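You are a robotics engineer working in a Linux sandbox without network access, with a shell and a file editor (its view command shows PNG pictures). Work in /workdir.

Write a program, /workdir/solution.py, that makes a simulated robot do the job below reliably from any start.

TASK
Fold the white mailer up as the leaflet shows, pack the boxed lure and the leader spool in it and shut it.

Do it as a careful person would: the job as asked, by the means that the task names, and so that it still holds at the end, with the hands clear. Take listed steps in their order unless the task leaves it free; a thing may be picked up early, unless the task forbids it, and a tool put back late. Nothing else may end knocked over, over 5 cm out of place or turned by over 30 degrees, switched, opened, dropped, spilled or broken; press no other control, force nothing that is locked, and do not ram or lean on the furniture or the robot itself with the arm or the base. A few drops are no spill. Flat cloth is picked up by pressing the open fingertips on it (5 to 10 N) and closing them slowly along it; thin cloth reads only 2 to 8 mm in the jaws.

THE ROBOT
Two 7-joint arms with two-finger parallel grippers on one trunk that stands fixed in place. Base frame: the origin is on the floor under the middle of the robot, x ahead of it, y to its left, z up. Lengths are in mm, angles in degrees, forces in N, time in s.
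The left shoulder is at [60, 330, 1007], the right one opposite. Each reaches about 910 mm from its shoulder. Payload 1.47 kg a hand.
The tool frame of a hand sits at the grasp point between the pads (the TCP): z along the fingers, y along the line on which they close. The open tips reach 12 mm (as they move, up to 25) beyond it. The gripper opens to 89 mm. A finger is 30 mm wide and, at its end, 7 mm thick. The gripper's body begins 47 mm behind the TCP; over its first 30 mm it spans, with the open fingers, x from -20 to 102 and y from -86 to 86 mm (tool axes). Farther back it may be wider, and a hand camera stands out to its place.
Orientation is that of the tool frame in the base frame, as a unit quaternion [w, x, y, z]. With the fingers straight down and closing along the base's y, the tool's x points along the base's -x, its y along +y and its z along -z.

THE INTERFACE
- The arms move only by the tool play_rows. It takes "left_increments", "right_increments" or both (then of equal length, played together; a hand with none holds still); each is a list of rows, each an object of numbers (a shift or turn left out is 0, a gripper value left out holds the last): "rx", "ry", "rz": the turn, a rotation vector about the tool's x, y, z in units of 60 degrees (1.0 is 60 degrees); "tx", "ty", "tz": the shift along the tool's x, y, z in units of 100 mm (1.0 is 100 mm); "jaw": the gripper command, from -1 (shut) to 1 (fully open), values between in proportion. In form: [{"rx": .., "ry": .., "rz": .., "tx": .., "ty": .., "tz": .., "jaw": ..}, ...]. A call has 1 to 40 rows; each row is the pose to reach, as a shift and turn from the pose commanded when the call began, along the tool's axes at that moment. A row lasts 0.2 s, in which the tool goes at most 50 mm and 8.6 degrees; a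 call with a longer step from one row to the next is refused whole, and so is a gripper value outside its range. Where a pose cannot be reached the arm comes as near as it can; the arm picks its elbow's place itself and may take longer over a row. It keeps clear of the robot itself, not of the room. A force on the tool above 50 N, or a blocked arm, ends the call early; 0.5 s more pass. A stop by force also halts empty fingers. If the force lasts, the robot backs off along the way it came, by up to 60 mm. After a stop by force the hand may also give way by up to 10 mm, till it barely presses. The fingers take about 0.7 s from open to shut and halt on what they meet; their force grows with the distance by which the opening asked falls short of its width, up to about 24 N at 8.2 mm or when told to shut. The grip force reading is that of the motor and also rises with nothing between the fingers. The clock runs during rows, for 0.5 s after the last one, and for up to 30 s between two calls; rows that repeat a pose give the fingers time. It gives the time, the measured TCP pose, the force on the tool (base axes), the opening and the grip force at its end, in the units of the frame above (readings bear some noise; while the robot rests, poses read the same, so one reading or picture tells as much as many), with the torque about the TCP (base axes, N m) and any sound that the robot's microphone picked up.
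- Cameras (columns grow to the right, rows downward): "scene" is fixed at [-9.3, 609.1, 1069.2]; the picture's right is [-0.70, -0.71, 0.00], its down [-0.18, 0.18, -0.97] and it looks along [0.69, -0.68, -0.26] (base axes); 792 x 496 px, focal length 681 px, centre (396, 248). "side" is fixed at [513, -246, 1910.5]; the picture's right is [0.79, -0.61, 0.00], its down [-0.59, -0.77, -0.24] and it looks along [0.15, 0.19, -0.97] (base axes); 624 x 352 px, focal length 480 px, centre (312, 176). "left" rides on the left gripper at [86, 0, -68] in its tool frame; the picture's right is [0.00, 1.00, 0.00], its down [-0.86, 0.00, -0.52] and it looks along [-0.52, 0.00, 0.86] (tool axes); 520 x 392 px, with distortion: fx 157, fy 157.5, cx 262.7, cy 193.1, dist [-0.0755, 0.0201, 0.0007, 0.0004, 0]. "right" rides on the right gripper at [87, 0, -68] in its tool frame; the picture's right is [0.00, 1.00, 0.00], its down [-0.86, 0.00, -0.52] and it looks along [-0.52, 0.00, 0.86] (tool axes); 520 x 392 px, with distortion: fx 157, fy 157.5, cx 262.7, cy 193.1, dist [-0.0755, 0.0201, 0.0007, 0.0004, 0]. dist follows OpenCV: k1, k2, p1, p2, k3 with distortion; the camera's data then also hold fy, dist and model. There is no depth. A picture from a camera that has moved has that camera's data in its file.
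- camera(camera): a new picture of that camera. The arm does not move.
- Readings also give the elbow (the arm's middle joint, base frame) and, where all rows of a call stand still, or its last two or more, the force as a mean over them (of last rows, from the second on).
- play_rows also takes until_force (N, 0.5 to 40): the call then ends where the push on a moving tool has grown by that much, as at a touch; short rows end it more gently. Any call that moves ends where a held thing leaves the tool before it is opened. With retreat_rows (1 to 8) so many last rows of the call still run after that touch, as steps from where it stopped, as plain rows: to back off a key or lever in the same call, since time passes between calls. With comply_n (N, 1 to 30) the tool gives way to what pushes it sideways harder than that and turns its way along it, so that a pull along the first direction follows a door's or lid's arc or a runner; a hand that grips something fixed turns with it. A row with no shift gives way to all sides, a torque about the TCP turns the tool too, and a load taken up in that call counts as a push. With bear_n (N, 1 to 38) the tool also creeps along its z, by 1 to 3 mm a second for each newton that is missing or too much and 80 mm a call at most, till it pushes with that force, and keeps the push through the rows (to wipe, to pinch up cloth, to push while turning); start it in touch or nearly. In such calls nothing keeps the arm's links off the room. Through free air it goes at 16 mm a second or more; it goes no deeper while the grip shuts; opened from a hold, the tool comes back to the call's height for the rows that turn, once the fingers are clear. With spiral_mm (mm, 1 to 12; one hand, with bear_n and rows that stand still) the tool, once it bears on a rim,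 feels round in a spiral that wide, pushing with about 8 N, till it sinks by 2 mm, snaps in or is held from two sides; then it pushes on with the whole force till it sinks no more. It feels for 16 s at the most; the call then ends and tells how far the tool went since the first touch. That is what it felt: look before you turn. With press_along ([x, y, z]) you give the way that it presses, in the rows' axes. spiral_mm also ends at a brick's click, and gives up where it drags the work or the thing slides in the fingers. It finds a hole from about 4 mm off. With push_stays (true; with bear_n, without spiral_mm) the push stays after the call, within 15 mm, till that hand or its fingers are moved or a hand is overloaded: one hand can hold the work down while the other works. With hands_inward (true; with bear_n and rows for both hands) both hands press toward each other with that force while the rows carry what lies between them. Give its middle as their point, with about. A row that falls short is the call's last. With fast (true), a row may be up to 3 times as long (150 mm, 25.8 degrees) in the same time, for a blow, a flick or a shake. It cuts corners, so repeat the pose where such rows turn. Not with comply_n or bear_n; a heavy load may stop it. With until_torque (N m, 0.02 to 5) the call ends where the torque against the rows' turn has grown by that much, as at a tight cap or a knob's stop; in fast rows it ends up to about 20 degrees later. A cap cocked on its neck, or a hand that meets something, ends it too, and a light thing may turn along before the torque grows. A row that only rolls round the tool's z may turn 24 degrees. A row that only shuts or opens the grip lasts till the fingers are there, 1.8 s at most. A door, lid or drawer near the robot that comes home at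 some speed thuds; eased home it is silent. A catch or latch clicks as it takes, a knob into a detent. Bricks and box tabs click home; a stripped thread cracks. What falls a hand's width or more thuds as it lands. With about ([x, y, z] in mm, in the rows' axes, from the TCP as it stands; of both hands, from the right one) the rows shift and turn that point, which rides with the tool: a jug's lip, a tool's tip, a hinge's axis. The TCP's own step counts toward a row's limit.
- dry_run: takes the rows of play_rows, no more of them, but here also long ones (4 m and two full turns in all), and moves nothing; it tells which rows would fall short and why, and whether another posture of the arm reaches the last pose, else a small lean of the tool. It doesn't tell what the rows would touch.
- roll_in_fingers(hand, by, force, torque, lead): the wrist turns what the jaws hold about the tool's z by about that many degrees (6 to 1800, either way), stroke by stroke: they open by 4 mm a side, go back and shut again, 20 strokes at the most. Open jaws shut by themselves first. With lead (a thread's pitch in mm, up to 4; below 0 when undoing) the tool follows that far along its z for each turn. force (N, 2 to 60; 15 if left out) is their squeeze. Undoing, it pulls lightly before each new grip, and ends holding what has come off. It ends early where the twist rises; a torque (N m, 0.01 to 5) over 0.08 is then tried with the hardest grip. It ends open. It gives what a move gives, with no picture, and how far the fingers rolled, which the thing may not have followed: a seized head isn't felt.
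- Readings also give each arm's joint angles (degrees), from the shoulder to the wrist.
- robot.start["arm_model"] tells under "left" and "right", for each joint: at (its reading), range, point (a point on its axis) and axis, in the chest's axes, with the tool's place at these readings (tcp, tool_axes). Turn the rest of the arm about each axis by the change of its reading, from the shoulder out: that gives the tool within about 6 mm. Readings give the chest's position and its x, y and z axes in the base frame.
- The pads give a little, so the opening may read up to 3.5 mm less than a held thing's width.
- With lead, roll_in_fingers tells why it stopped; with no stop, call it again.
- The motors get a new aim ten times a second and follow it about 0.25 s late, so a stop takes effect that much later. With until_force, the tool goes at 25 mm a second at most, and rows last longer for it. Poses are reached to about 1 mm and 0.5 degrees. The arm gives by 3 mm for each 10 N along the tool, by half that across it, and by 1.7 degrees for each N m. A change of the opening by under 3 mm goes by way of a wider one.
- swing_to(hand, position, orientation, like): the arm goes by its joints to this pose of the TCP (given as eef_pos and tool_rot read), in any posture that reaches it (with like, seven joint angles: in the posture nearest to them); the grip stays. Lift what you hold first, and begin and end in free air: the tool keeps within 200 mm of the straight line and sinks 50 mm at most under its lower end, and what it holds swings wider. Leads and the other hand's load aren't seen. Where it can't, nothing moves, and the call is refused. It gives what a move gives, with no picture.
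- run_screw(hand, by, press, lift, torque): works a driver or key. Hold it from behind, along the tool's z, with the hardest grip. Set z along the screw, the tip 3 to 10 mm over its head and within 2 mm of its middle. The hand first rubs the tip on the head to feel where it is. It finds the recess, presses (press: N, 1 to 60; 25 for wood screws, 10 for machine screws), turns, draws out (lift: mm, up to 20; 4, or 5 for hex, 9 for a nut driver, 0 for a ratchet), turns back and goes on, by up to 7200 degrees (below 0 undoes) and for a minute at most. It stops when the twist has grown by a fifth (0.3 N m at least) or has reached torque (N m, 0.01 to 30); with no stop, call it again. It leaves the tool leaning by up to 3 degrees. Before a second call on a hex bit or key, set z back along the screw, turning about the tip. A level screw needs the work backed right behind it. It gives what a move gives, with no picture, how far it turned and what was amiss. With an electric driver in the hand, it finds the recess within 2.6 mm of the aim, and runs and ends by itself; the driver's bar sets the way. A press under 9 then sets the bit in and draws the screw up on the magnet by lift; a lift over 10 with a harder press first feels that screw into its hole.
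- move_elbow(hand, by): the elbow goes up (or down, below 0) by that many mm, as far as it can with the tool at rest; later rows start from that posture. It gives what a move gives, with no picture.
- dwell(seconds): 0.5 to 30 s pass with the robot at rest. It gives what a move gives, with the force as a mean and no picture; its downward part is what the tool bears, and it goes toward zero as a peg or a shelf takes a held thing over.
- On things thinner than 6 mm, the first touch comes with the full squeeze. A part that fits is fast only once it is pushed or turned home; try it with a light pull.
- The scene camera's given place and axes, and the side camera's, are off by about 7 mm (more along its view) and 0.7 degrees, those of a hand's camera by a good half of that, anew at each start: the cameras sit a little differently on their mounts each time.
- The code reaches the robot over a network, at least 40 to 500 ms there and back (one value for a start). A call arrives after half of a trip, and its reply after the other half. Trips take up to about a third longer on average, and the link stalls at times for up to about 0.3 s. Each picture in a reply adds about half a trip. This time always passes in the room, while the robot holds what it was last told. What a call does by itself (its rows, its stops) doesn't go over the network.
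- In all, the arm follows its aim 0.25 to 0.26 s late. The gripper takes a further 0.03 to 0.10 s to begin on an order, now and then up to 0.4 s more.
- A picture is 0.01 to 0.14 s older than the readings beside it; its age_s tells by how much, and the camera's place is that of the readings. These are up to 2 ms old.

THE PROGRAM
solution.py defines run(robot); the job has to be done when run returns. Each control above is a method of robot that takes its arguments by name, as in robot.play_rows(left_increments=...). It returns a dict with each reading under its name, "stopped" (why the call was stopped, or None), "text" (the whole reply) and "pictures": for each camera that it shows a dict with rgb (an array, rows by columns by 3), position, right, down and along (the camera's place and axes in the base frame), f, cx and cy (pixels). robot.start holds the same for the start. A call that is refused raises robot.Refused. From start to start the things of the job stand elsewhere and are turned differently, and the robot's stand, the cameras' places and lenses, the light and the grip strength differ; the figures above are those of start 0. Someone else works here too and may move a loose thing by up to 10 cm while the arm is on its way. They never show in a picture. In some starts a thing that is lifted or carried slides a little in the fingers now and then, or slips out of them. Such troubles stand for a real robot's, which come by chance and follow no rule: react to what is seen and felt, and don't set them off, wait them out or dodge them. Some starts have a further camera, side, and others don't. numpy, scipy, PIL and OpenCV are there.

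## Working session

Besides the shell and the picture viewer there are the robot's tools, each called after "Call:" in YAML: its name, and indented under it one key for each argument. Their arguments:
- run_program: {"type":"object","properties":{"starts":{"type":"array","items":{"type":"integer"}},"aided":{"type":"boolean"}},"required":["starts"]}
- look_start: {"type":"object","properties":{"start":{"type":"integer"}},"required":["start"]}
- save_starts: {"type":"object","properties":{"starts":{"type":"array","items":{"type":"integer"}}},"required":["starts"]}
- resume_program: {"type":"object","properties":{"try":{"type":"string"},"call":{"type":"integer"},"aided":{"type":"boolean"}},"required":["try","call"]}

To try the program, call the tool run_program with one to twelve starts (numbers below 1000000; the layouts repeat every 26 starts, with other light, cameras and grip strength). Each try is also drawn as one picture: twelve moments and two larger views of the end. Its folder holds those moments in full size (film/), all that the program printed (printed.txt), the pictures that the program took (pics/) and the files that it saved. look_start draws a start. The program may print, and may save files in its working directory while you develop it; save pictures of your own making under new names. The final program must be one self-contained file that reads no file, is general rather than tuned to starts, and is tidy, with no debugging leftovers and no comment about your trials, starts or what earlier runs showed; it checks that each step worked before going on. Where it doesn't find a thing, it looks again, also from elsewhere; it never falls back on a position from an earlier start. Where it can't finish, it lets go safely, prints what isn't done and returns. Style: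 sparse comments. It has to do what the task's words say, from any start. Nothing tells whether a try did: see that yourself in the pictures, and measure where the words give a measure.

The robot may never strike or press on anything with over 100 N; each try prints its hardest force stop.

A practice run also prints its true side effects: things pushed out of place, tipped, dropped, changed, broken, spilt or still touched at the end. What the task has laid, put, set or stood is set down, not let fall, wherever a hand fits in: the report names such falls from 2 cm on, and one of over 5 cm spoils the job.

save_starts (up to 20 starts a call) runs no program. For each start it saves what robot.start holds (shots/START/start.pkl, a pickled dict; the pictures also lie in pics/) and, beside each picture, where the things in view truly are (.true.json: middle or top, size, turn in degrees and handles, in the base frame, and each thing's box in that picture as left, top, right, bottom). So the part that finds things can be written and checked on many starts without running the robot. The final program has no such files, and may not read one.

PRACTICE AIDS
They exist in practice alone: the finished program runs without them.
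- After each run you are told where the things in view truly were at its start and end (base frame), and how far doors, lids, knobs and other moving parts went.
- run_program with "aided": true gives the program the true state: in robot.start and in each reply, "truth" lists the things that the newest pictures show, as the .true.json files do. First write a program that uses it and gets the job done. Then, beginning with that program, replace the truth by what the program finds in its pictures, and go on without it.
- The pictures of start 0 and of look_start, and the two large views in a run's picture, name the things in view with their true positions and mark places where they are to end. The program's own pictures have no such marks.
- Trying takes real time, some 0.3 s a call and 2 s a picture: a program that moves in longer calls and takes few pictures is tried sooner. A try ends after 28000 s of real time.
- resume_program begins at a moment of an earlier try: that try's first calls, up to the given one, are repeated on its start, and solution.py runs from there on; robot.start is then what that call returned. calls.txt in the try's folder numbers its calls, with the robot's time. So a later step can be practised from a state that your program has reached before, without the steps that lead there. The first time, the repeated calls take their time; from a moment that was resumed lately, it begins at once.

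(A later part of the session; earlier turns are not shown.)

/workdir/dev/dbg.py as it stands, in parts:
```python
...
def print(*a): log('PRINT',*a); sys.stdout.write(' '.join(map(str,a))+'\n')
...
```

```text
truly, at the end (base frame, mm): white mailer middle [545.0, 7.0, 741.0], turned -91.0 degrees; boxed lure middle [577.0, 8.0, 752.0], turned -90.0 degrees; white mailer inside top [549.0, 7.0, 743.0], turned -91.0 degrees; leader spool middle [522.0, 7.0, 751.0], turned 7.0 degrees; white mailer right wall top middle [544.0, -83.0, 803.0], turned to 80.9 degrees (shut 90.0, open 0.0); white mailer left wall top middle [546.0, 98.0, 803.0], turned to 80.5 degrees (shut 90.0, open 0.0); white mailer right outer wall middle [544.0, -86.0, 772.0], turned to 89.6 degrees (shut 90.0, open 0.0); white mailer left outer wall middle [546.0, 101.0, 772.0], turned to 89.6 degrees (shut 90.0, open 0.0); white mailer right lid wing middle [544.0, -69.0, 778.0], turned to 103.0 degrees (shut 90.0, open 0.0); white mailer right inner wall middle [544.0, -79.0, 774.0], turned to 98.3 degrees (shut 90.0, open 0.0); white mailer left inner wall middle [546.0, 94.0, 774.0], turned to 98.8 degrees (shut 90.0, open 0.0); white mailer left lid wing middle [546.0, 85.0, 778.0], turned to 102.0 degrees (shut 90.0, open 0.0); white mailer right front ear middle [511.0, -82.0, 771.0], turned to 89.5 degrees (shut 90.0, open 0.0); white mailer right back ear middle [576.0, -83.0, 770.0], turned to 89.5 degrees (shut 90.0, open 0.0); white mailer left front ear middle [512.0, 98.0, 771.0], turned to 89.5 degrees (shut 90.0, open 0.0); white mailer left back ear middle [578.0, 97.0, 770.0], turned to 89.5 degrees (shut 90.0, open 0.0)
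truly, parts that move: white mailer left front ear turns from 90 (shut) to 0 (open) degrees: -0 at the start, -17.3 to 148.1 on the way, 89.5 at the end; white mailer left outer wall turns from 90 (shut) to 0 (open) degrees: -0 at the start, -0 to 90.4 on the way, 89.6 at the end; white mailer left wall top turns from 90 (shut) to 0 (open) degrees: 0 at the start, 0 to 96.3 on the way, 80.5 at the end; white mailer front wall turns from 90 (shut) to 0 (open) degrees: 0 at the start, 0 to 143 on the way, 89.1 at the end; white mailer left inner wall turns from 90 (shut) to 0 (open) degrees: 0 at the start, 0 to 109.4 on the way, 98.8 at the end; white mailer left back ear turns from 90 (shut) to 0 (open) degrees: 0 at the start, -75.3 to 144.6 on the way, 89.5 at the end; white mailer back wall turns from 90 (shut) to 0 (open) degrees: -0 at the start, -0 to 161.5 on the way, 91.3 at the end; white mailer right front ear turns from 90 (shut) to 0 (open) degrees: -0 at the start, -17.3 to 147.9 on the way, 89.5 at the end
The mailer is folded, packed and shut.

start 291: the program ran to its end; ended at 944 s after 357 calls; force stops 0; side effects: none; picture: runs/065_start291/film.png
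truly, at the start (base frame, mm): white mailer middle [631.0, 31.0, 741.0], turned 39.0 degrees; boxed lure middle [768.0, 257.0, 749.0], turned -170.0 degrees; white mailer inside top [629.0, 34.0, 743.0], turned 39.0 degrees; leader spool middle [730.0, -207.0, 748.0], turned -34.0 degrees
truly, at the end (base frame, mm): white mailer middle [545.0, 9.0, 741.0], turned -90.0 degrees; boxed lure middle [575.0, 8.0, 752.0], turned -91.0 degrees; white mailer inside top [549.0, 9.0, 743.0], turned -90.0 degrees; leader spool middle [518.0, 7.0, 751.0], turned 7.0 degrees; white mailer right wall top middle [544.0, -81.0, 803.0], turned to 80.5 degrees (shut 90.0, open 0.0); white mailer left wall top middle [545.0, 99.0, 803.0], turned to 81.5 degrees (shut 90.0, open 0.0); white mailer right outer wall middle [544.0, -85.0, 772.0], turned to 89.6 degrees (shut 90.0, open 0.0); white mailer right lid wing middle [545.0, -68.0, 778.0], turned to 101.8 degrees (shut 90.0, open 0.0); white mailer right inner wall middle [544.0, -78.0, 774.0], turned to 98.7 degrees (shut 90.0, open 0.0); white mailer left outer wall middle [545.0, 102.0, 772.0], turned to 89.6 degrees (shut 90.0, open 0.0); white mailer right front ear middle [511.0, -81.0, 771.0], turned to 89.5 degrees (shut 90.0, open 0.0); white mailer left lid wing middle [545.0, 86.0, 778.0], turned to 101.9 degrees (shut 90.0, open 0.0); white mailer left inner wall middle [545.0, 95.0, 774.0], turned to 97.7 degrees (shut 90.0, open 0.0); white mailer right back ear middle [576.0, -81.0, 770.0], turned to 89.5 degrees (shut 90.0, open 0.0); white mailer left front ear middle [511.0, 99.0, 771.0], turned to 89.5 degrees (shut 90.0, open 0.0); white mailer left back ear middle [577.0, 99.0, 770.0], turned to 89.5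 degrees (shut 90.0, open 0.0)
truly, parts that move: white mailer tuck flap turns from 90 (shut) to 0 (open) degrees: -0 at the start, -0.9 to 109.5 on the way, 88.5 at the end; white mailer lid turns from 90 (shut) to 0 (open) degrees: -0 at the start, -5.6 to 91.1 on the way, 91 at the end; white mailer right lid wing turns from 90 (shut) to 0 (open) degrees: 0 at the start, 0 to 172 on the way, 101.8 at the end; white mailer left lid wing turns from 90 (shut) to 0 (open) degrees: 0 at the start, -0.3 to 172 on the way, 101.9 at the end; white mailer back wall turns from 90 (shut) to 0 (open) degrees: -0 at the start, -0 to 161.1 on the way, 91.3 at the end; white mailer right back ear turns from 90 (shut) to 0 (open) degrees: 0 at the start, -73.8 to 145.2 on the way, 89.5 at the end; white mailer left back ear turns from 90 (shut) to 0 (open) degrees: 0 at the start, -73.8 to 144.6 on the way, 89.5 at the end; white mailer right outer wall turns from 90 (shut) to 0 (open) degrees: -0 at the start, -0 to 90.4 on the way, 89.6 at the end
The mailer is folded, packed and shut.

start 292: the program ran to its end; ended at 801 s after 303 calls; force stops 0; side effects: none; picture: runs/065_start292/film.png
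truly, at the start (base frame, mm): white mailer middle [580.0, 47.0, 741.0], turned -107.0 degrees; boxed lure middle [741.0, 325.0, 749.0], turned -150.0 degrees; white mailer inside top [583.0, 46.0, 743.0], turned -107.0 degrees; leader spool middle [647.0, -311.0, 748.0], turned 83.0 degrees; white mailer right inner wall middle [522.0, -135.0, 741.0], turned to 0.0 degrees (shut 90.0, open 0.0); white mailer right wall top middle [532.0, -103.0, 741.0], turned to 0.0 degrees (shut 90.0, open 0.0); white mailer right front ear middle [461.0, -37.0, 741.0], turned to -0.0 degrees (shut 90.0, open 0.0); white mailer right outer wall middle [542.0, -71.0, 741.0], turned to -0.0 degrees (shut 90.0, open 0.0); white mailer right back ear middle [629.0, -90.0, 741.0], turned to 0.0 degrees (shut 90.0, open 0.0); white mailer front wall middle [494.0, 74.0, 741.0], turned to 0.0 degrees (shut 90.0, open 0.0); white mailer back wall middle [665.0, 20.0, 741.0], turned to -0.0 degrees (shut 90.0, open 0.0); white mailer right lid wing middle [718.0, -106.0, 741.0], turned to 0.0 degrees (shut 90.0, open 0.0); white mailer left front ear middle [530.0, 185.0, 741.0], turned to -0.0 degrees (shut 90.0, open 0.0); white mailer lid middle [749.0, -6.0, 741.0], turned to -0.0 degrees (shut 90.0, open 0.0)
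truly, at the end (base frame, mm): white mailer middle [543.0, 10.0, 741.0], turned -90.0 degrees; boxed lure middle [576.0, 15.0, 752.0], turned -90.0 degrees; white mailer inside top [547.0, 10.0, 743.0], turned -90.0 degrees; leader spool middle [520.0, 9.0, 751.0], turned 123.0 degrees; white mailer right wall top middle [543.0, -80.0, 803.0], turned to 81.5 degrees (shut 90.0, open 0.0); white mailer left wall top middle [543.0, 101.0, 803.0], turned to 80.1 degrees (shut 90.0, open 0.0); white mailer right outer wall middle [543.0, -83.0, 772.0], turned to 89.6 degrees (shut 90.0, open 0.0); white mailer right lid wing middle [543.0, -67.0, 778.0], turned to 101.9 degrees (shut 90.0, open 0.0); white mailer right inner wall middle [543.0, -76.0, 774.0], turned to 97.8 degrees (shut 90.0, open 0.0); white mailer left outer wall middle [543.0, 104.0, 772.0], turned to 89.6 degrees (shut 90.0, open 0.0); white mailer left lid wing middle [543.0, 87.0, 778.0], turned to 102.9 degrees (shut 90.0, open 0.0); white mailer left inner wall middle [543.0, 97.0, 774.0], turned to 99.1 degrees (shut 90.0, open 0.0); white mailer right front ear middle [510.0, -80.0, 771.0], turned to 89.5 degrees (shut 90.0, open 0.0); white mailer right back ear middle [575.0, -80.0, 770.0], turned to 89.5 degrees (shut 90.0, open 0.0); white mailer left front ear middle [510.0, 101.0, 771.0], turned to 89.5 degrees (shut 90.0, open 0.0); white mailer left back ear middle [575.0, 100.0, 770.0], turned to 89.5 degrees (shut 90.0, open 0.0)
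truly, parts that move: white mailer right inner wall turns from 90 (shut) to 0 (open) degrees: 0 at the start, -0.6 to 104.3 on the way, 97.8 at the end; white mailer right wall top turns from 90 (shut) to 0 (open) degrees: 0 at the start, -0.7 to 96.4 on the way, 81.5 at the end; white mailer right front ear turns from 90 (shut) to 0 (open) degrees: -0 at the start, -16 to 148.9 on the way, 89.5 at the end; white mailer right outer wall turns from 90 (shut) to 0 (open) degrees: -0 at the start, -0 to 90.4 on the way, 89.6 at the end; white mailer right back ear turns from 90 (shut) to 0 (open) degrees: 0 at the start, -74.2 to 143.2 on the way, 89.5 at the end; white mailer front wall turns from 90 (shut) to 0 (open) degrees: 0 at the start, 0 to 142.4 on the way, 89.1 at the end; white mailer back wall turns from 90 (shut) to 0 (open) degrees: -0 at the start, -0 to 161.2 on the way, 91.3 at the end; white mailer right lid wing turns from 90 (shut) to 0 (open) degrees: 0 at the start, 0 to 172 on the way, 101.9 at the end
The mailer is folded, packed and shut.

start 293: the program ran to its end; ended at 861 s after 311 calls; force stops 0; side effects: none; picture: runs/065_start293/film.png
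truly, at the start (base frame, mm): white mailer middle [570.0, 0.0, 741.0], turned -69.0 degrees; boxed lure middle [686.0, 269.0, 749.0], turned 107.0 degrees; white mailer inside top [573.0, 2.0, 743.0], turned -69.0 degrees; leader spool middle [769.0, -155.0, 748.0], turned -3.0 degrees; white mailer left inner wall middle [501.0, 179.0, 741.0], turned to 0.0 degrees (shut 90.0, open 0.0); white mailer left wall top middle [513.0, 148.0, 741.0], turned to 0.0 degrees (shut 90.0, open 0.0); white mailer left front ear middle [446.0, 77.0, 741.0], turned to -0.0 degrees (shut 90.0, open 0.0); white mailer left outer wall middle [525.0, 116.0, 741.0], turned to -0.0 degrees (shut 90.0, open 0.0); white mailer left back ear middle [610.0, 140.0, 741.0], turned to 0.0 degrees (shut 90.0, open 0.0); white mailer front wall middle [486.0, -32.0, 741.0], turned to 0.0 degrees (shut 90.0, open 0.0)
truly, at the end (base frame, mm): white mailer middle [543.0, 9.0, 741.0], turned -91.0 degrees; boxed lure middle [575.0, 6.0, 752.0], turned 89.0 degrees; white mailer inside top [547.0, 9.0, 743.0], turned -91.0 degrees; leader spool middle [521.0, 7.0, 751.0], turned 37.0 degrees; white mailer right wall top middle [542.0, -82.0, 803.0], turned to 81.7 degrees (shut 90.0, open 0.0); white mailer left wall top middle [544.0, 99.0, 803.0], turned to 82.0 degrees (shut 90.0, open 0.0); white mailer right outer wall middle [542.0, -85.0, 772.0], turned to 89.6 degrees (shut 90.0, open 0.0); white mailer left outer wall middle [544.0, 102.0, 772.0], turned to 89.6 degrees (shut 90.0, open 0.0); white mailer right lid wing middle [543.0, -68.0, 778.0], turned to 103.0 degrees (shut 90.0, open 0.0); white mailer right inner wall middle [542.0, -78.0, 773.0], turned to 97.6 degrees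 (shut 90.0, open 0.0); white mailer left lid wing middle [544.0, 86.0, 778.0], turned to 103.0 degrees (shut 90.0, open 0.0); white mailer left inner wall middle [544.0, 95.0, 773.0], turned to 97.2 degrees (shut 90.0, open 0.0); white mailer right front ear middle [509.0, -81.0, 771.0], turned to 89.5 degrees (shut 90.0, open 0.0); white mailer left front ear middle [511.0, 99.0, 771.0], turned to 89.5 degrees (shut 90.0, open 0.0); white mailer right back ear middle [574.0, -82.0, 770.0], turned to 89.5 degrees (shut 90.0, open 0.0); white mailer left back ear middle [577.0, 98.0, 770.0], turned to 89.5 degrees (shut 90.0, open 0.0)
truly, parts that move: white mailer left inner wall turns from 90 (shut) to 0 (open) degrees: 0 at the start, -1.2 to 100.3 on the way, 97.2 at the end; white mailer left wall top turns from 90 (shut) to 0 (open) degrees: 0 at the start, 0 to 98.5 on the way, 82 at the end; white mailer left front ear turns from 90 (shut) to 0 (open) degrees: -0 at the start, -17.5 to 150.4 on the way, 89.5 at the end; white mailer left outer wall turns from 90 (shut) to 0 (open) degrees: -0 at the start, -0 to 90.4 on the way, 89.6 at the end; white mailer left back ear turns from 90 (shut) to 0 (open) degrees: 0 at the start, -76.5 to 144.1 on the way, 89.5 at the end; white mailer front wall turns from 90 (shut) to 0 (open) degrees: 0 at the start, 0 to 143.1 on the way, 89.1 at the end; white mailer left lid wing turns from 90 (shut) to 0 (open) degrees: 0 at the start, -0.6 to 172 on the way, 103 at the end; white mailer back wall turns from 90 (shut) to 0 (open) degrees: -0 at the start, -0 to 161.9 on the way, 91.3 at the end
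The mailer is folded, packed and shut.

start 294: the program ran to its end; ended at 882 s after 350 calls; force stops 0; side effects: none; picture: runs/065_start294/film.png
truly, at the start (base frame, mm): white mailer middle [631.0, -164.0, 741.0], turned 52.0 degrees; boxed lure middle [567.0, 186.0, 749.0], turned -83.0 degrees; white mailer inside top [628.0, -162.0, 743.0], turned 52.0 degrees; leader spool middle [848.0, -370.0, 748.0], turned 113.0 degrees; white mailer left inner wall middle [515.0, -315.0, 741.0], turned to 0.0 degrees (shut 90.0, open 0.0); white mailer tuck flap middle [424.0, -4.0, 741.0], turned to -0.0 degrees (shut 90.0, open 0.0); white mailer left back ear middle [491.0, -202.0, 741.0], turned to 0.0 degrees (shut 90.0, open 0.0); white mailer left wall top middle [535.0, -289.0, 741.0], turned to 0.0 degrees (shut 90.0, open 0.0); white mailer left outer wall middle [556.0, -262.0, 741.0], turned to -0.0 degrees (shut 90.0, open 0.0); white mailer left lid wing middle [426.0, -138.0, 741.0], turned to 0.0 degrees (shut 90.0, open 0.0); white mailer lid middle [491.0, -56.0, 741.0], turned to -0.0 degrees (shut 90.0, open 0.0); white mailer right lid wing middle [554.0, 28.0, 741.0], turned to 0.0 degrees (shut 90.0, open 0.0); white mailer left front ear middle [630.0, -310.0, 741.0], turned to -0.0 degrees (shut 90.0, open 0.0); white mailer back wall middle [560.0, -109.0, 741.0], turned to -0.0 degrees (shut 90.0, open 0.0); white mailer right back ear middle [632.0, -18.0, 741.0], turned to 0.0 degrees (shut 90.0, open 0.0); white mailer front wall middle [702.0, -219.0, 741.0], turned to 0.0 degrees (shut 90.0, open 0.0)
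truly, at the end (base frame, mm): white mailer middle [545.0, 9.0, 741.0], turned -91.0 degrees; boxed lure middle [576.0, 9.0, 752.0], turned -92.0 degrees; white mailer inside top [549.0, 9.0, 743.0], turned -91.0 degrees; leader spool middle [522.0, 8.0, 751.0], turned 152.0 degrees; white mailer right wall top middle [543.0, -82.0, 803.0], turned to 82.2 degrees (shut 90.0, open 0.0); white mailer left wall top middle [546.0, 99.0, 803.0], turned to 81.0 degrees (shut 90.0, open 0.0); white mailer right outer wall middle [543.0, -85.0, 772.0], turned to 89.6 degrees (shut 90.0, open 0.0); white mailer left outer wall middle [546.0, 102.0, 772.0], turned to 89.6 degrees (shut 90.0, open 0.0); white mailer right lid wing middle [544.0, -69.0, 778.0], turned to 101.9 degrees (shut 90.0, open 0.0); white mailer right inner wall middle [543.0, -78.0, 773.0], turned to 97.0 degrees (shut 90.0, open 0.0); white mailer left lid wing middle [546.0, 86.0, 778.0], turned to 102.9 degrees (shut 90.0, open 0.0); white mailer left inner wall middle [546.0, 95.0, 774.0], turned to 98.2 degrees (shut 90.0, open 0.0); white mailer right front ear middle [510.0, -81.0, 771.0], turned to 89.5 degrees (shut 90.0, open 0.0); white mailer left front ear middle [513.0, 99.0, 771.0], turned to 89.5 degrees (shut 90.0, open 0.0); white mailer right back ear middle [575.0, -82.0, 770.0], turned to 89.5 degrees (shut 90.0, open 0.0); white mailer left back ear middle [578.0, 98.0, 770.0], turned to 89.5 degrees (shut 90.0, open 0.0)
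truly, parts that move: white mailer left inner wall turns from 90 (shut) to 0 (open) degrees: 0 at the start, 0 to 100.8 on the way, 98.2 at the end; white mailer tuck flap turns from 90 (shut) to 0 (open) degrees: -0 at the start, -0.5 to 109.6 on the way, 88.5 at the end; white mailer left back ear turns from 90 (shut) to 0 (open) degrees: 0 at the start, -74.9 to 144.2 on the way, 89.5 at the end; white mailer left wall top turns from 90 (shut) to 0 (open) degrees: 0 at the start, 0 to 97.7 on the way, 81 at the end; white mailer left outer wall turns from 90 (shut) to 0 (open) degrees: -0 at the start, -0 to 90.4 on the way, 89.6 at the end; white mailer left lid wing turns from 90 (shut) to 0 (open) degrees: 0 at the start, -0.5 to 172 on the way, 102.9 at the end; white mailer lid turns from 90 (shut) to 0 (open) degrees: -0 at the start, -4.4 to 91.1 on the way, 91 at the end; white mailer right lid wing turns from 90 (shut) to 0 (open) degrees: 0 at the start, 0 to 172 on the way, 101.9 at the end
The mailer is folded, packed and shut.

start 295: the program ran to its end; ended at 825 s after 306 calls; force stops 0; side effects: none; picture: runs/065_start295/film.png
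truly, at the start (base frame, mm): white mailer middle [535.0, -35.0, 741.0], turned -82.0 degrees; boxed lure middle [816.0, 393.0, 749.0], turned 71.0 degrees; white mailer inside top [539.0, -34.0, 743.0], turned -82.0 degrees; leader spool middle [712.0, -311.0, 748.0], turned 57.0 degrees
truly, at the end (base frame, mm): white mailer middle [544.0, 8.0, 741.0], turned -90.0 degrees; boxed lure middle [575.0, 6.0, 752.0], turned 89.0 degrees; white mailer inside top [548.0, 8.0, 743.0], turned -90.0 degrees; leader spool middle [520.0, 7.0, 751.0], turned 98.0 degrees; white mailer right wall top middle [544.0, -83.0, 803.0], turned to 81.5 degrees (shut 90.0, open 0.0); white mailer left wall top middle [544.0, 98.0, 803.0], turned to 80.8 degrees (shut 90.0, open 0.0); white mailer right outer wall middle [544.0, -86.0, 772.0], turned to 89.6 degrees (shut 90.0, open 0.0); white mailer left outer wall middle [544.0, 101.0, 772.0], turned to 89.6 degrees (shut 90.0, open 0.0); white mailer right lid wing middle [545.0, -70.0, 778.0], turned to 101.9 degrees (shut 90.0, open 0.0); white mailer right inner wall middle [544.0, -79.0, 774.0], turned to 97.8 degrees (shut 90.0, open 0.0); white mailer left lid wing middle [544.0, 85.0, 778.0], turned to 103.0 degrees (shut 90.0, open 0.0); white mailer left inner wall middle [544.0, 94.0, 774.0], turned to 98.4 degrees (shut 90.0, open 0.0); white mailer right front ear middle [511.0, -83.0, 771.0], turned to 89.5 degrees (shut 90.0, open 0.0); white mailer left front ear middle [511.0, 98.0, 771.0], turned to 89.5 degrees (shut 90.0, open 0.0); white mailer right back ear middle [577.0, -82.0, 770.0], turned to 89.5 degrees (shut 90.0, open 0.0); white mailer left back ear middle [576.0, 98.0, 770.0], turned to 89.5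 degrees (shut 90.0, open 0.0)
truly, parts that move: white mailer left inner wall turns from 90 (shut) to 0 (open) degrees: 0 at the start, -0.4 to 104.1 on the way, 98.4 at the end; white mailer left wall top turns from 90 (shut) to 0 (open) degrees: 0 at the start, 0 to 98.3 on the way, 80.8 at the end; white mailer left outer wall turns from 90 (shut) to 0 (open) degrees: -0 at the start, -0 to 90.4 on the way, 89.6 at the end; white mailer left back ear turns from 90 (shut) to 0 (open) degrees: 0 at the start, -74.8 to 144 on the way, 89.5 at the end; white mailer left front ear turns from 90 (shut) to 0 (open) degrees: -0 at the start, -17.8 to 148 on the way, 89.5 at the end; white mailer left lid wing turns from 90 (shut) to 0 (open) degrees: 0 at the start, 0 to 172 on the way, 103 at the end; white mailer back wall turns from 90 (shut) to 0 (open) degrees: -0 at the start, -0 to 161.4 on the way, 91.3 at the end; white mailer front wall turns from 90 (shut) to 0 (open) degrees: 0 at the start, 0 to 143.1 on the way, 89.1 at the end
The mailer is folded, packed and shut.
```

```bash
cd /workdir; cmp solution.py final_065.py && cmp solution.py runs/065_start284/solution.py && echo same; ls runs/065_start284 runs/065_start284/film; cat runs/065_*/printed.txt | sort | uniq -c; python3 -c "
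from PIL import Image
print(Image.open('runs/065_start284/film.png').size)"
```

```text
same
runs/065_start284:
calls.txt
film
film.png
pics
printed.txt
solution.py

runs/065_start284/film:
00_0s.png
01_25s.png
02_76s.png
03_99s.png
04_134s.png
05_172s.png
06_251s.png
07_319s.png
08_398s.png
09_497s.png
10_696s.png
11_783s.png
     12 The mailer is folded, packed and shut.
(1280, 1000)
```

View /workdir/runs/065_start289/film.png

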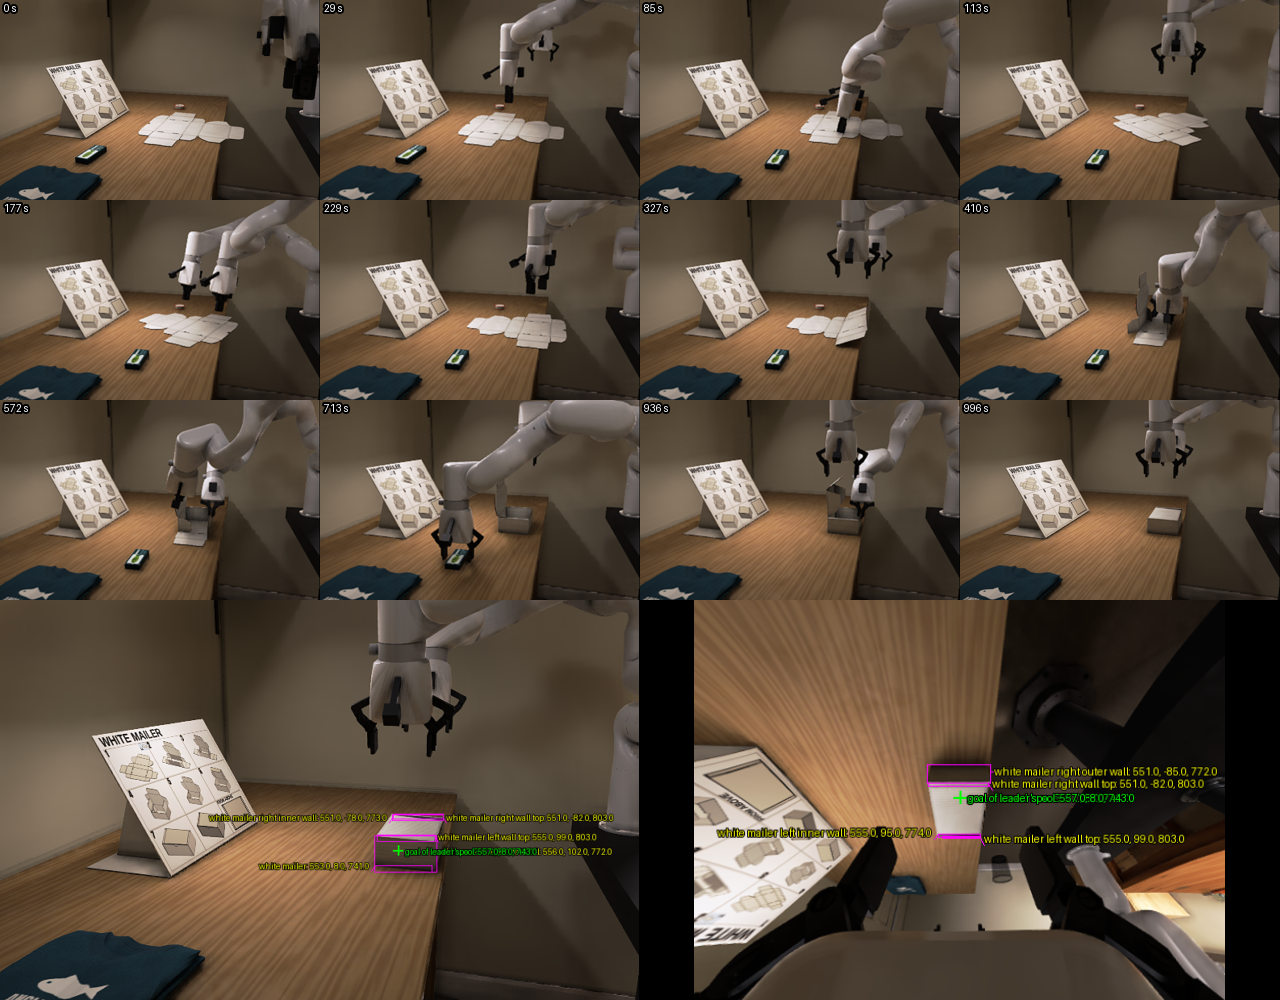

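```bash
cd /workdir; cmp solution.py final_065.py && echo same; wc -l solution.py; ls runs | tail -20; ls runs/065_start284 runs/065_start284/film
```

```text
same
1314 solution.py
064_start276
064_start277
064_start278
064_start279
064_start280
064_start281
064_start282
064_start283
065_start284
065_start285
065_start286
065_start287
065_start288
065_start289
065_start290
065_start291
065_start292
065_start293
065_start294
065_start295
runs/065_start284:
calls.txt
film
film.png
pics
printed.txt
solution.py

runs/065_start284/film:
00_0s.png
01_25s.png
02_76s.png
03_99s.png
04_134s.png
05_172s.png
06_251s.png
07_319s.png
08_398s.png
09_497s.png
10_696s.png
11_783s.png
```

```bash
cd /workdir; python3 -c "
from PIL import Image
im=Image.open('runs/065_start284/film.png'); print(im.size)
import glob
print(Image.open(glob.glob('runs/065_start284/film/11_*')[0]).size)
"; ls runs/065_start284/pics | tail -8; cat runs/065_start284/printed.txt
```

```text
(1280, 1000)
(640, 400)
334_left.json
334_left.png
338_right.json
338_right.png
345_right.json
345_right.png
359_right.json
359_right.png
The mailer is folded, packed and shut.
```

View /workdir/runs/065_start284/film.png

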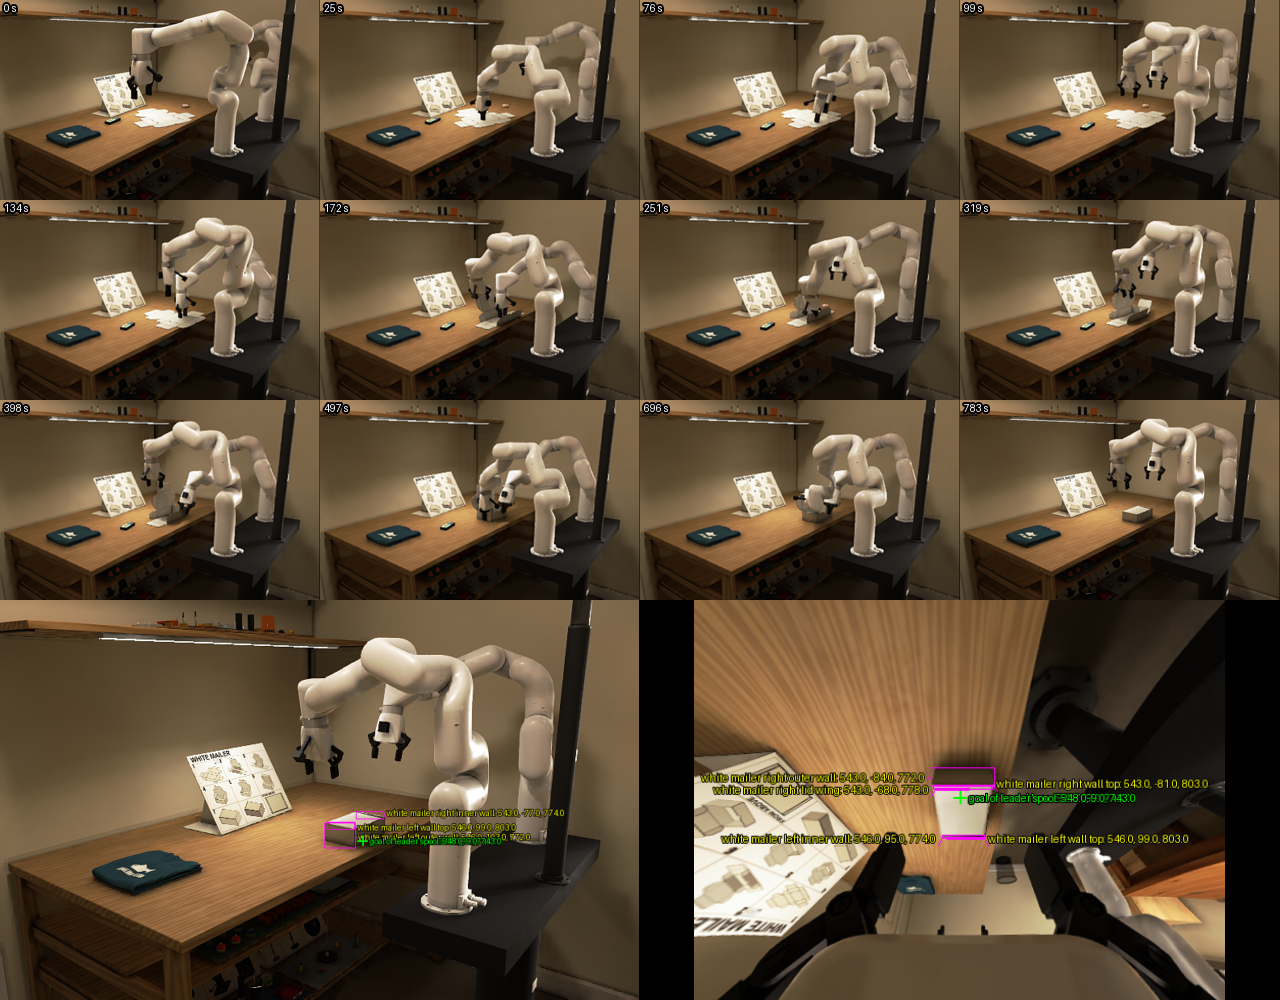

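```bash
cd /workdir; cmp solution.py final_065.py && echo same; python3 - <<'E'
from PIL import Image, ImageDraw
import glob
W,H=480,300
sheet=Image.new('RGB',(W*3,H*4))
for i,s in enumerate(range(284,296)):
    f=sorted(glob.glob(f'runs/065_start{s}/film/11_*'))[0]
    im=Image.open(f).convert('RGB')
    im=im.crop((120,110,520,360)).resize((W,H),Image.LANCZOS)
    ImageDraw.Draw(im).text((4,4),str(s),fill=(255,255,0))
    sheet.paste(im,((i%3)*W,(i//3)*H))
sheet.save('/tmp/ends065.png')
E
```

```text
same
```

View /tmp/ends065.png

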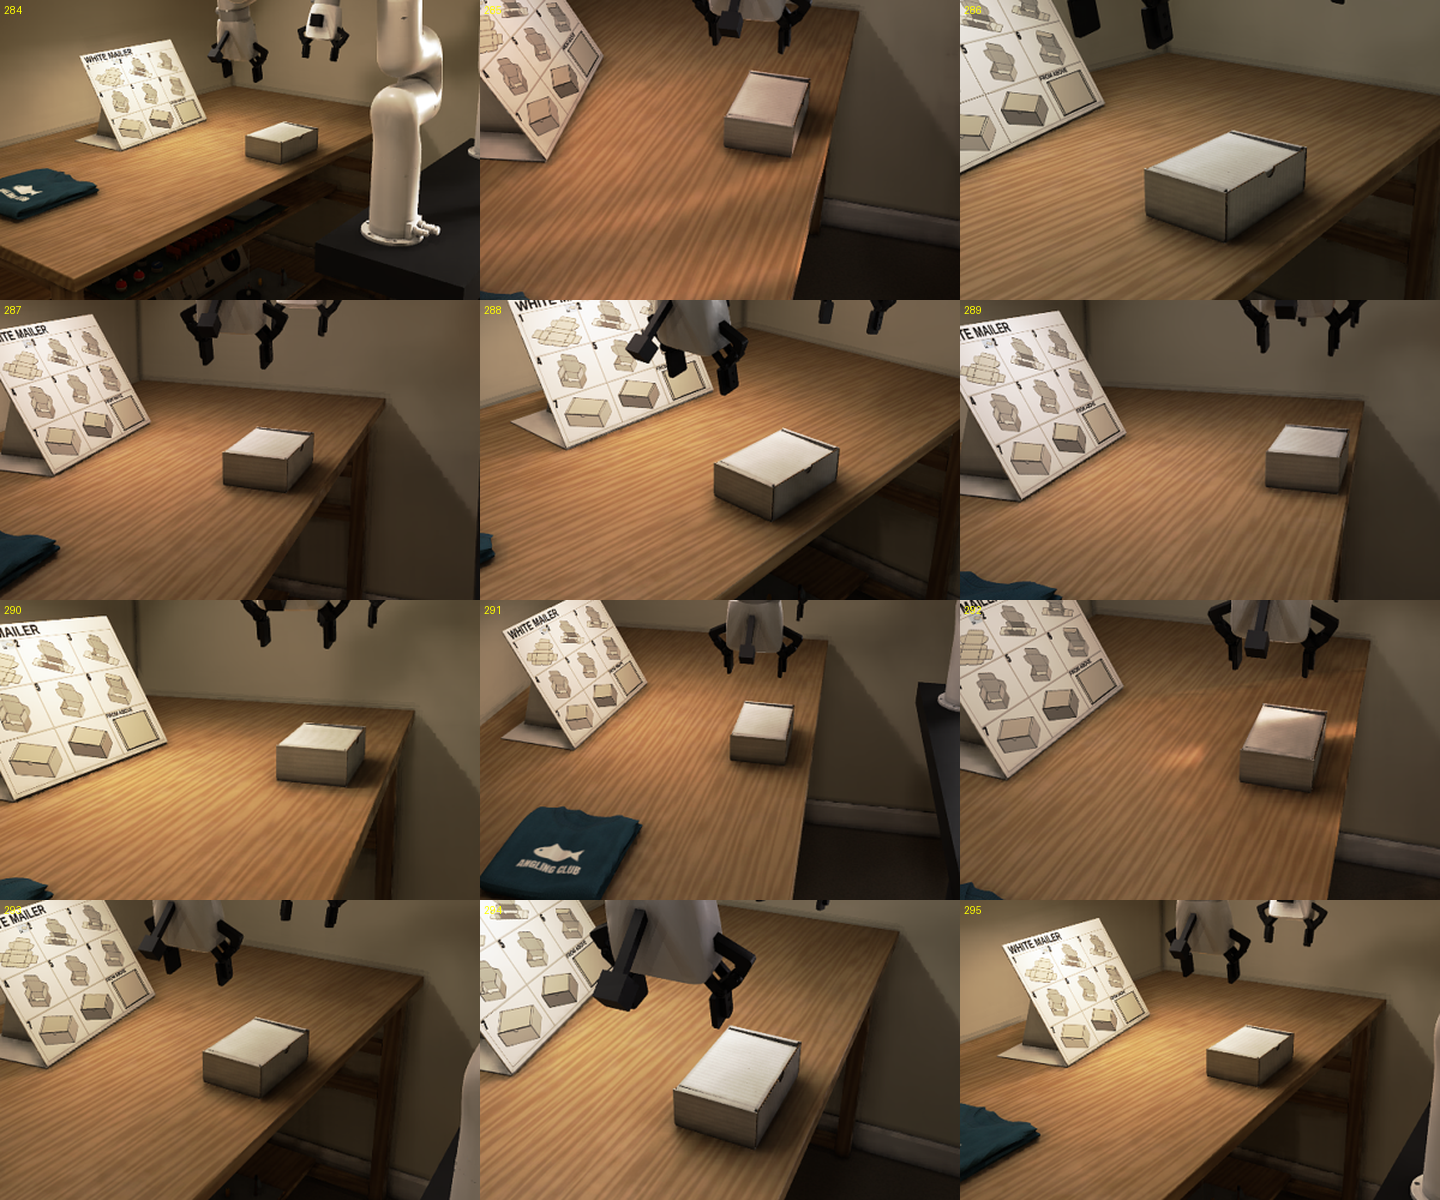

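Call:
run_program:
  starts: [296,297,298,299,300,301,302,303,304,305,306,307]

```text
start 296: the program ran to its end; ended at 801 s after 329 calls; force stops 0; side effects: none; picture: runs/066_start296/film.png
truly, at the start (base frame, mm): white mailer middle [557.0, 112.0, 741.0], turned -108.0 degrees; boxed lure middle [791.0, 503.0, 749.0], turned 161.0 degrees; white mailer inside top [560.0, 111.0, 743.0], turned -108.0 degrees; leader spool middle [790.0, -108.0, 748.0], turned 36.0 degrees
truly, at the end (base frame, mm): white mailer middle [543.0, 8.0, 741.0], turned -90.0 degrees; boxed lure middle [576.0, 8.0, 752.0], turned -91.0 degrees; white mailer inside top [547.0, 8.0, 743.0], turned -90.0 degrees; leader spool middle [522.0, 8.0, 751.0], turned 77.0 degrees; white mailer right wall top middle [543.0, -82.0, 803.0], turned to 80.3 degrees (shut 90.0, open 0.0); white mailer left wall top middle [543.0, 98.0, 803.0], turned to 80.7 degrees (shut 90.0, open 0.0); white mailer right outer wall middle [543.0, -85.0, 772.0], turned to 89.6 degrees (shut 90.0, open 0.0); white mailer left outer wall middle [543.0, 102.0, 772.0], turned to 89.6 degrees (shut 90.0, open 0.0); white mailer right lid wing middle [543.0, -69.0, 778.0], turned to 102.9 degrees (shut 90.0, open 0.0); white mailer right inner wall middle [543.0, -78.0, 774.0], turned to 98.9 degrees (shut 90.0, open 0.0); white mailer left lid wing middle [543.0, 86.0, 778.0], turned to 101.9 degrees (shut 90.0, open 0.0); white mailer left inner wall middle [543.0, 95.0, 774.0], turned to 98.6 degrees (shut 90.0, open 0.0); white mailer right front ear middle [510.0, -82.0, 771.0], turned to 89.5 degrees (shut 90.0, open 0.0); white mailer right back ear middle [575.0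, -82.0, 770.0], turned to 89.5 degrees (shut 90.0, open 0.0); white mailer left front ear middle [510.0, 98.0, 771.0], turned to 89.5 degrees (shut 90.0, open 0.0); white mailer left back ear middle [575.0, 98.0, 770.0], turned to 89.5 degrees (shut 90.0, open 0.0)
truly, parts that move: white mailer left front ear turns from 90 (shut) to 0 (open) degrees: -0 at the start, -17.1 to 145.6 on the way, 89.5 at the end; white mailer left outer wall turns from 90 (shut) to 0 (open) degrees: -0 at the start, -0 to 90.4 on the way, 89.6 at the end; white mailer front wall turns from 90 (shut) to 0 (open) degrees: 0 at the start, 0 to 142.9 on the way, 89.1 at the end; white mailer left wall top turns from 90 (shut) to 0 (open) degrees: 0 at the start, 0 to 92.6 on the way, 80.7 at the end; white mailer left inner wall turns from 90 (shut) to 0 (open) degrees: 0 at the start, -0.5 to 103.2 on the way, 98.6 at the end; white mailer left back ear turns from 90 (shut) to 0 (open) degrees: 0 at the start, -74.6 to 144.2 on the way, 89.5 at the end; white mailer back wall turns from 90 (shut) to 0 (open) degrees: -0 at the start, -0 to 161.3 on the way, 91.3 at the end; white mailer right front ear turns from 90 (shut) to 0 (open) degrees: -0 at the start, -17.1 to 150.2 on the way, 89.5 at the end
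The mailer is folded, packed and shut.

start 297: the program ran to its end; ended at 877 s after 323 calls; force stops 0; side effects: none; picture: runs/066_start297/film.png
truly, at the start (base frame, mm): white mailer middle [568.0, -96.0, 741.0], turned -79.0 degrees; boxed lure middle [791.0, 186.0, 749.0], turned 18.0 degrees; white mailer inside top [572.0, -95.0, 743.0], turned -79.0 degrees; leader spool middle [750.0, -429.0, 748.0], turned 114.0 degrees
truly, at the end (base frame, mm): white mailer middle [543.0, 8.0, 741.0], turned -90.0 degrees; boxed lure middle [575.0, 6.0, 752.0], turned 89.0 degrees; white mailer inside top [547.0, 8.0, 743.0], turned -90.0 degrees; leader spool middle [520.0, 9.0, 751.0], turned 152.0 degrees; white mailer right wall top middle [542.0, -82.0, 803.0], turned to 80.8 degrees (shut 90.0, open 0.0); white mailer left wall top middle [543.0, 98.0, 803.0], turned to 80.0 degrees (shut 90.0, open 0.0); white mailer right outer wall middle [542.0, -85.0, 772.0], turned to 89.6 degrees (shut 90.0, open 0.0); white mailer right lid wing middle [542.0, -69.0, 778.0], turned to 101.9 degrees (shut 90.0, open 0.0); white mailer right inner wall middle [542.0, -78.0, 774.0], turned to 98.5 degrees (shut 90.0, open 0.0); white mailer left outer wall middle [543.0, 102.0, 772.0], turned to 89.6 degrees (shut 90.0, open 0.0); white mailer left lid wing middle [544.0, 86.0, 778.0], turned to 101.8 degrees (shut 90.0, open 0.0); white mailer left inner wall middle [543.0, 95.0, 774.0], turned to 99.2 degrees (shut 90.0, open 0.0); white mailer right front ear middle [509.0, -82.0, 771.0], turned to 89.5 degrees (shut 90.0, open 0.0); white mailer right back ear middle [574.0, -82.0, 770.0], turned to 89.5 degrees (shut 90.0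, open 0.0); white mailer left front ear middle [510.0, 99.0, 771.0], turned to 89.5 degrees (shut 90.0, open 0.0); white mailer left back ear middle [576.0, 98.0, 770.0], turned to 89.5 degrees (shut 90.0, open 0.0)
truly, parts that move: white mailer left inner wall turns from 90 (shut) to 0 (open) degrees: 0 at the start, -0.1 to 109.2 on the way, 99.2 at the end; white mailer left wall top turns from 90 (shut) to 0 (open) degrees: 0 at the start, 0 to 91.7 on the way, 80 at the end; white mailer left outer wall turns from 90 (shut) to 0 (open) degrees: -0 at the start, -0 to 90.4 on the way, 89.6 at the end; white mailer left front ear turns from 90 (shut) to 0 (open) degrees: -0 at the start, -17 to 147.1 on the way, 89.5 at the end; white mailer left back ear turns from 90 (shut) to 0 (open) degrees: 0 at the start, -75.2 to 142.6 on the way, 89.5 at the end; white mailer left lid wing turns from 90 (shut) to 0 (open) degrees: 0 at the start, -0.2 to 172 on the way, 101.8 at the end; white mailer front wall turns from 90 (shut) to 0 (open) degrees: 0 at the start, 0 to 142.8 on the way, 89.1 at the end; white mailer back wall turns from 90 (shut) to 0 (open) degrees: -0 at the start, -0 to 161.5 on the way, 91.3 at the end
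The mailer is folded, packed and shut.

start 298: the program ran to its end; ended at 1012 s after 417 calls; force stops 0; side effects: none; picture: runs/066_start298/film.png
truly, at the start (base frame, mm): white mailer middle [570.0, 113.0, 741.0], turned -86.0 degrees; boxed lure middle [769.0, 363.0, 749.0], turned 66.0 degrees; white mailer inside top [574.0, 113.0, 743.0], turned -86.0 degrees; leader spool middle [783.0, -180.0, 748.0], turned 110.0 degrees
truly, at the end (base frame, mm): white mailer middle [500.0, 3.0, 741.0], turned -96.0 degrees; boxed lure middle [476.0, 35.0, 752.0], turned 84.0 degrees; white mailer inside top [504.0, 3.0, 743.0], turned -96.0 degrees; leader spool middle [472.0, -47.0, 751.0], turned 150.0 degrees; white mailer right wall top middle [491.0, -87.0, 803.0], turned to 81.8 degrees (shut 90.0, open 0.0); white mailer left wall top middle [509.0, 93.0, 802.0], turned to 93.2 degrees (shut 90.0, open 0.0); white mailer left front ear middle [476.0, 96.0, 771.0], turned to 89.5 degrees (shut 90.0, open 0.0); white mailer left lid wing middle [504.0, 78.0, 790.0], turned to 107.8 degrees (shut 90.0, open 0.0); white mailer right lid wing middle [489.0, -74.0, 789.0], turned to 99.7 degrees (shut 90.0, open 0.0); white mailer left outer wall middle [509.0, 96.0, 772.0], turned to 89.6 degrees (shut 90.0, open 0.0); white mailer right outer wall middle [491.0, -90.0, 772.0], turned to 89.6 degrees (shut 90.0, open 0.0); white mailer right front ear middle [458.0, -83.0, 771.0], turned to 89.5 degrees (shut 90.0, open 0.0); white mailer right inner wall middle [491.0, -83.0, 773.0], turned to 97.5 degrees (shut 90.0, open 0.0); white mailer left inner wall middle [509.0, 89.0, 772.0], turned to 86.1 degrees (shut 90.0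, open 0.0); white mailer right back ear middle [523.0, -90.0, 770.0], turned to 89.5 degrees (shut 90.0, open 0.0); white mailer left back ear middle [541.0, 89.0, 770.0], turned to 89.5 degrees (shut 90.0, open 0.0)
truly, parts that move: white mailer left front ear turns from 90 (shut) to 0 (open) degrees: -0 at the start, -16.5 to 150.7 on the way, 89.5 at the end; white mailer left outer wall turns from 90 (shut) to 0 (open) degrees: -0 at the start, -0 to 90.4 on the way, 89.6 at the end; white mailer left wall top turns from 90 (shut) to 0 (open) degrees: 0 at the start, 0 to 97 on the way, 93.2 at the end; white mailer left inner wall turns from 90 (shut) to 0 (open) degrees: 0 at the start, -2 to 106.3 on the way, 86.1 at the end; white mailer front wall turns from 90 (shut) to 0 (open) degrees: 0 at the start, 0 to 142.6 on the way, 89 at the end; white mailer left back ear turns from 90 (shut) to 0 (open) degrees: 0 at the start, -75.6 to 144.1 on the way, 89.5 at the end; white mailer back wall turns from 90 (shut) to 0 (open) degrees: -0 at the start, -0 to 161.6 on the way, 91.3 at the end; white mailer right front ear turns from 90 (shut) to 0 (open) degrees: -0 at the start, -16.5 to 150.4 on the way, 89.5 at the end
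Stopped: the lid will not stay folded. Not done: shut the lid.

start 299: the program ran to its end; ended at 830 s after 321 calls; force stops 0; side effects: none; picture: runs/066_start299/film.png
truly, at the start (base frame, mm): white mailer middle [567.0, 23.0, 741.0], turned -93.0 degrees; boxed lure middle [791.0, 299.0, 749.0], turned -120.0 degrees; white mailer inside top [571.0, 23.0, 743.0], turned -93.0 degrees; leader spool middle [745.0, -187.0, 748.0], turned -41.0 degrees
truly, at the end (base frame, mm): white mailer middle [545.0, 8.0, 741.0], turned -90.0 degrees; boxed lure middle [578.0, 9.0, 752.0], turned -91.0 degrees; white mailer inside top [549.0, 8.0, 743.0], turned -90.0 degrees; leader spool middle [519.0, 6.0, 751.0], turned -1.0 degrees; white mailer right wall top middle [545.0, -82.0, 803.0], turned to 82.4 degrees (shut 90.0, open 0.0); white mailer left wall top middle [544.0, 98.0, 803.0], turned to 81.0 degrees (shut 90.0, open 0.0); white mailer right outer wall middle [545.0, -86.0, 772.0], turned to 89.6 degrees (shut 90.0, open 0.0); white mailer left outer wall middle [544.0, 101.0, 772.0], turned to 89.6 degrees (shut 90.0, open 0.0); white mailer right lid wing middle [545.0, -70.0, 778.0], turned to 101.8 degrees (shut 90.0, open 0.0); white mailer right inner wall middle [545.0, -79.0, 773.0], turned to 96.9 degrees (shut 90.0, open 0.0); white mailer left lid wing middle [544.0, 85.0, 778.0], turned to 101.7 degrees (shut 90.0, open 0.0); white mailer left inner wall middle [544.0, 94.0, 774.0], turned to 98.3 degrees (shut 90.0, open 0.0); white mailer right front ear middle [512.0, -83.0, 771.0], turned to 89.5 degrees (shut 90.0, open 0.0); white mailer right back ear middle [577.0, -82.0, 770.0], turned to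 89.5 degrees (shut 90.0, open 0.0); white mailer left front ear middle [511.0, 98.0, 771.0], turned to 89.5 degrees (shut 90.0, open 0.0); white mailer left back ear middle [576.0, 98.0, 770.0], turned to 89.5 degrees (shut 90.0, open 0.0)
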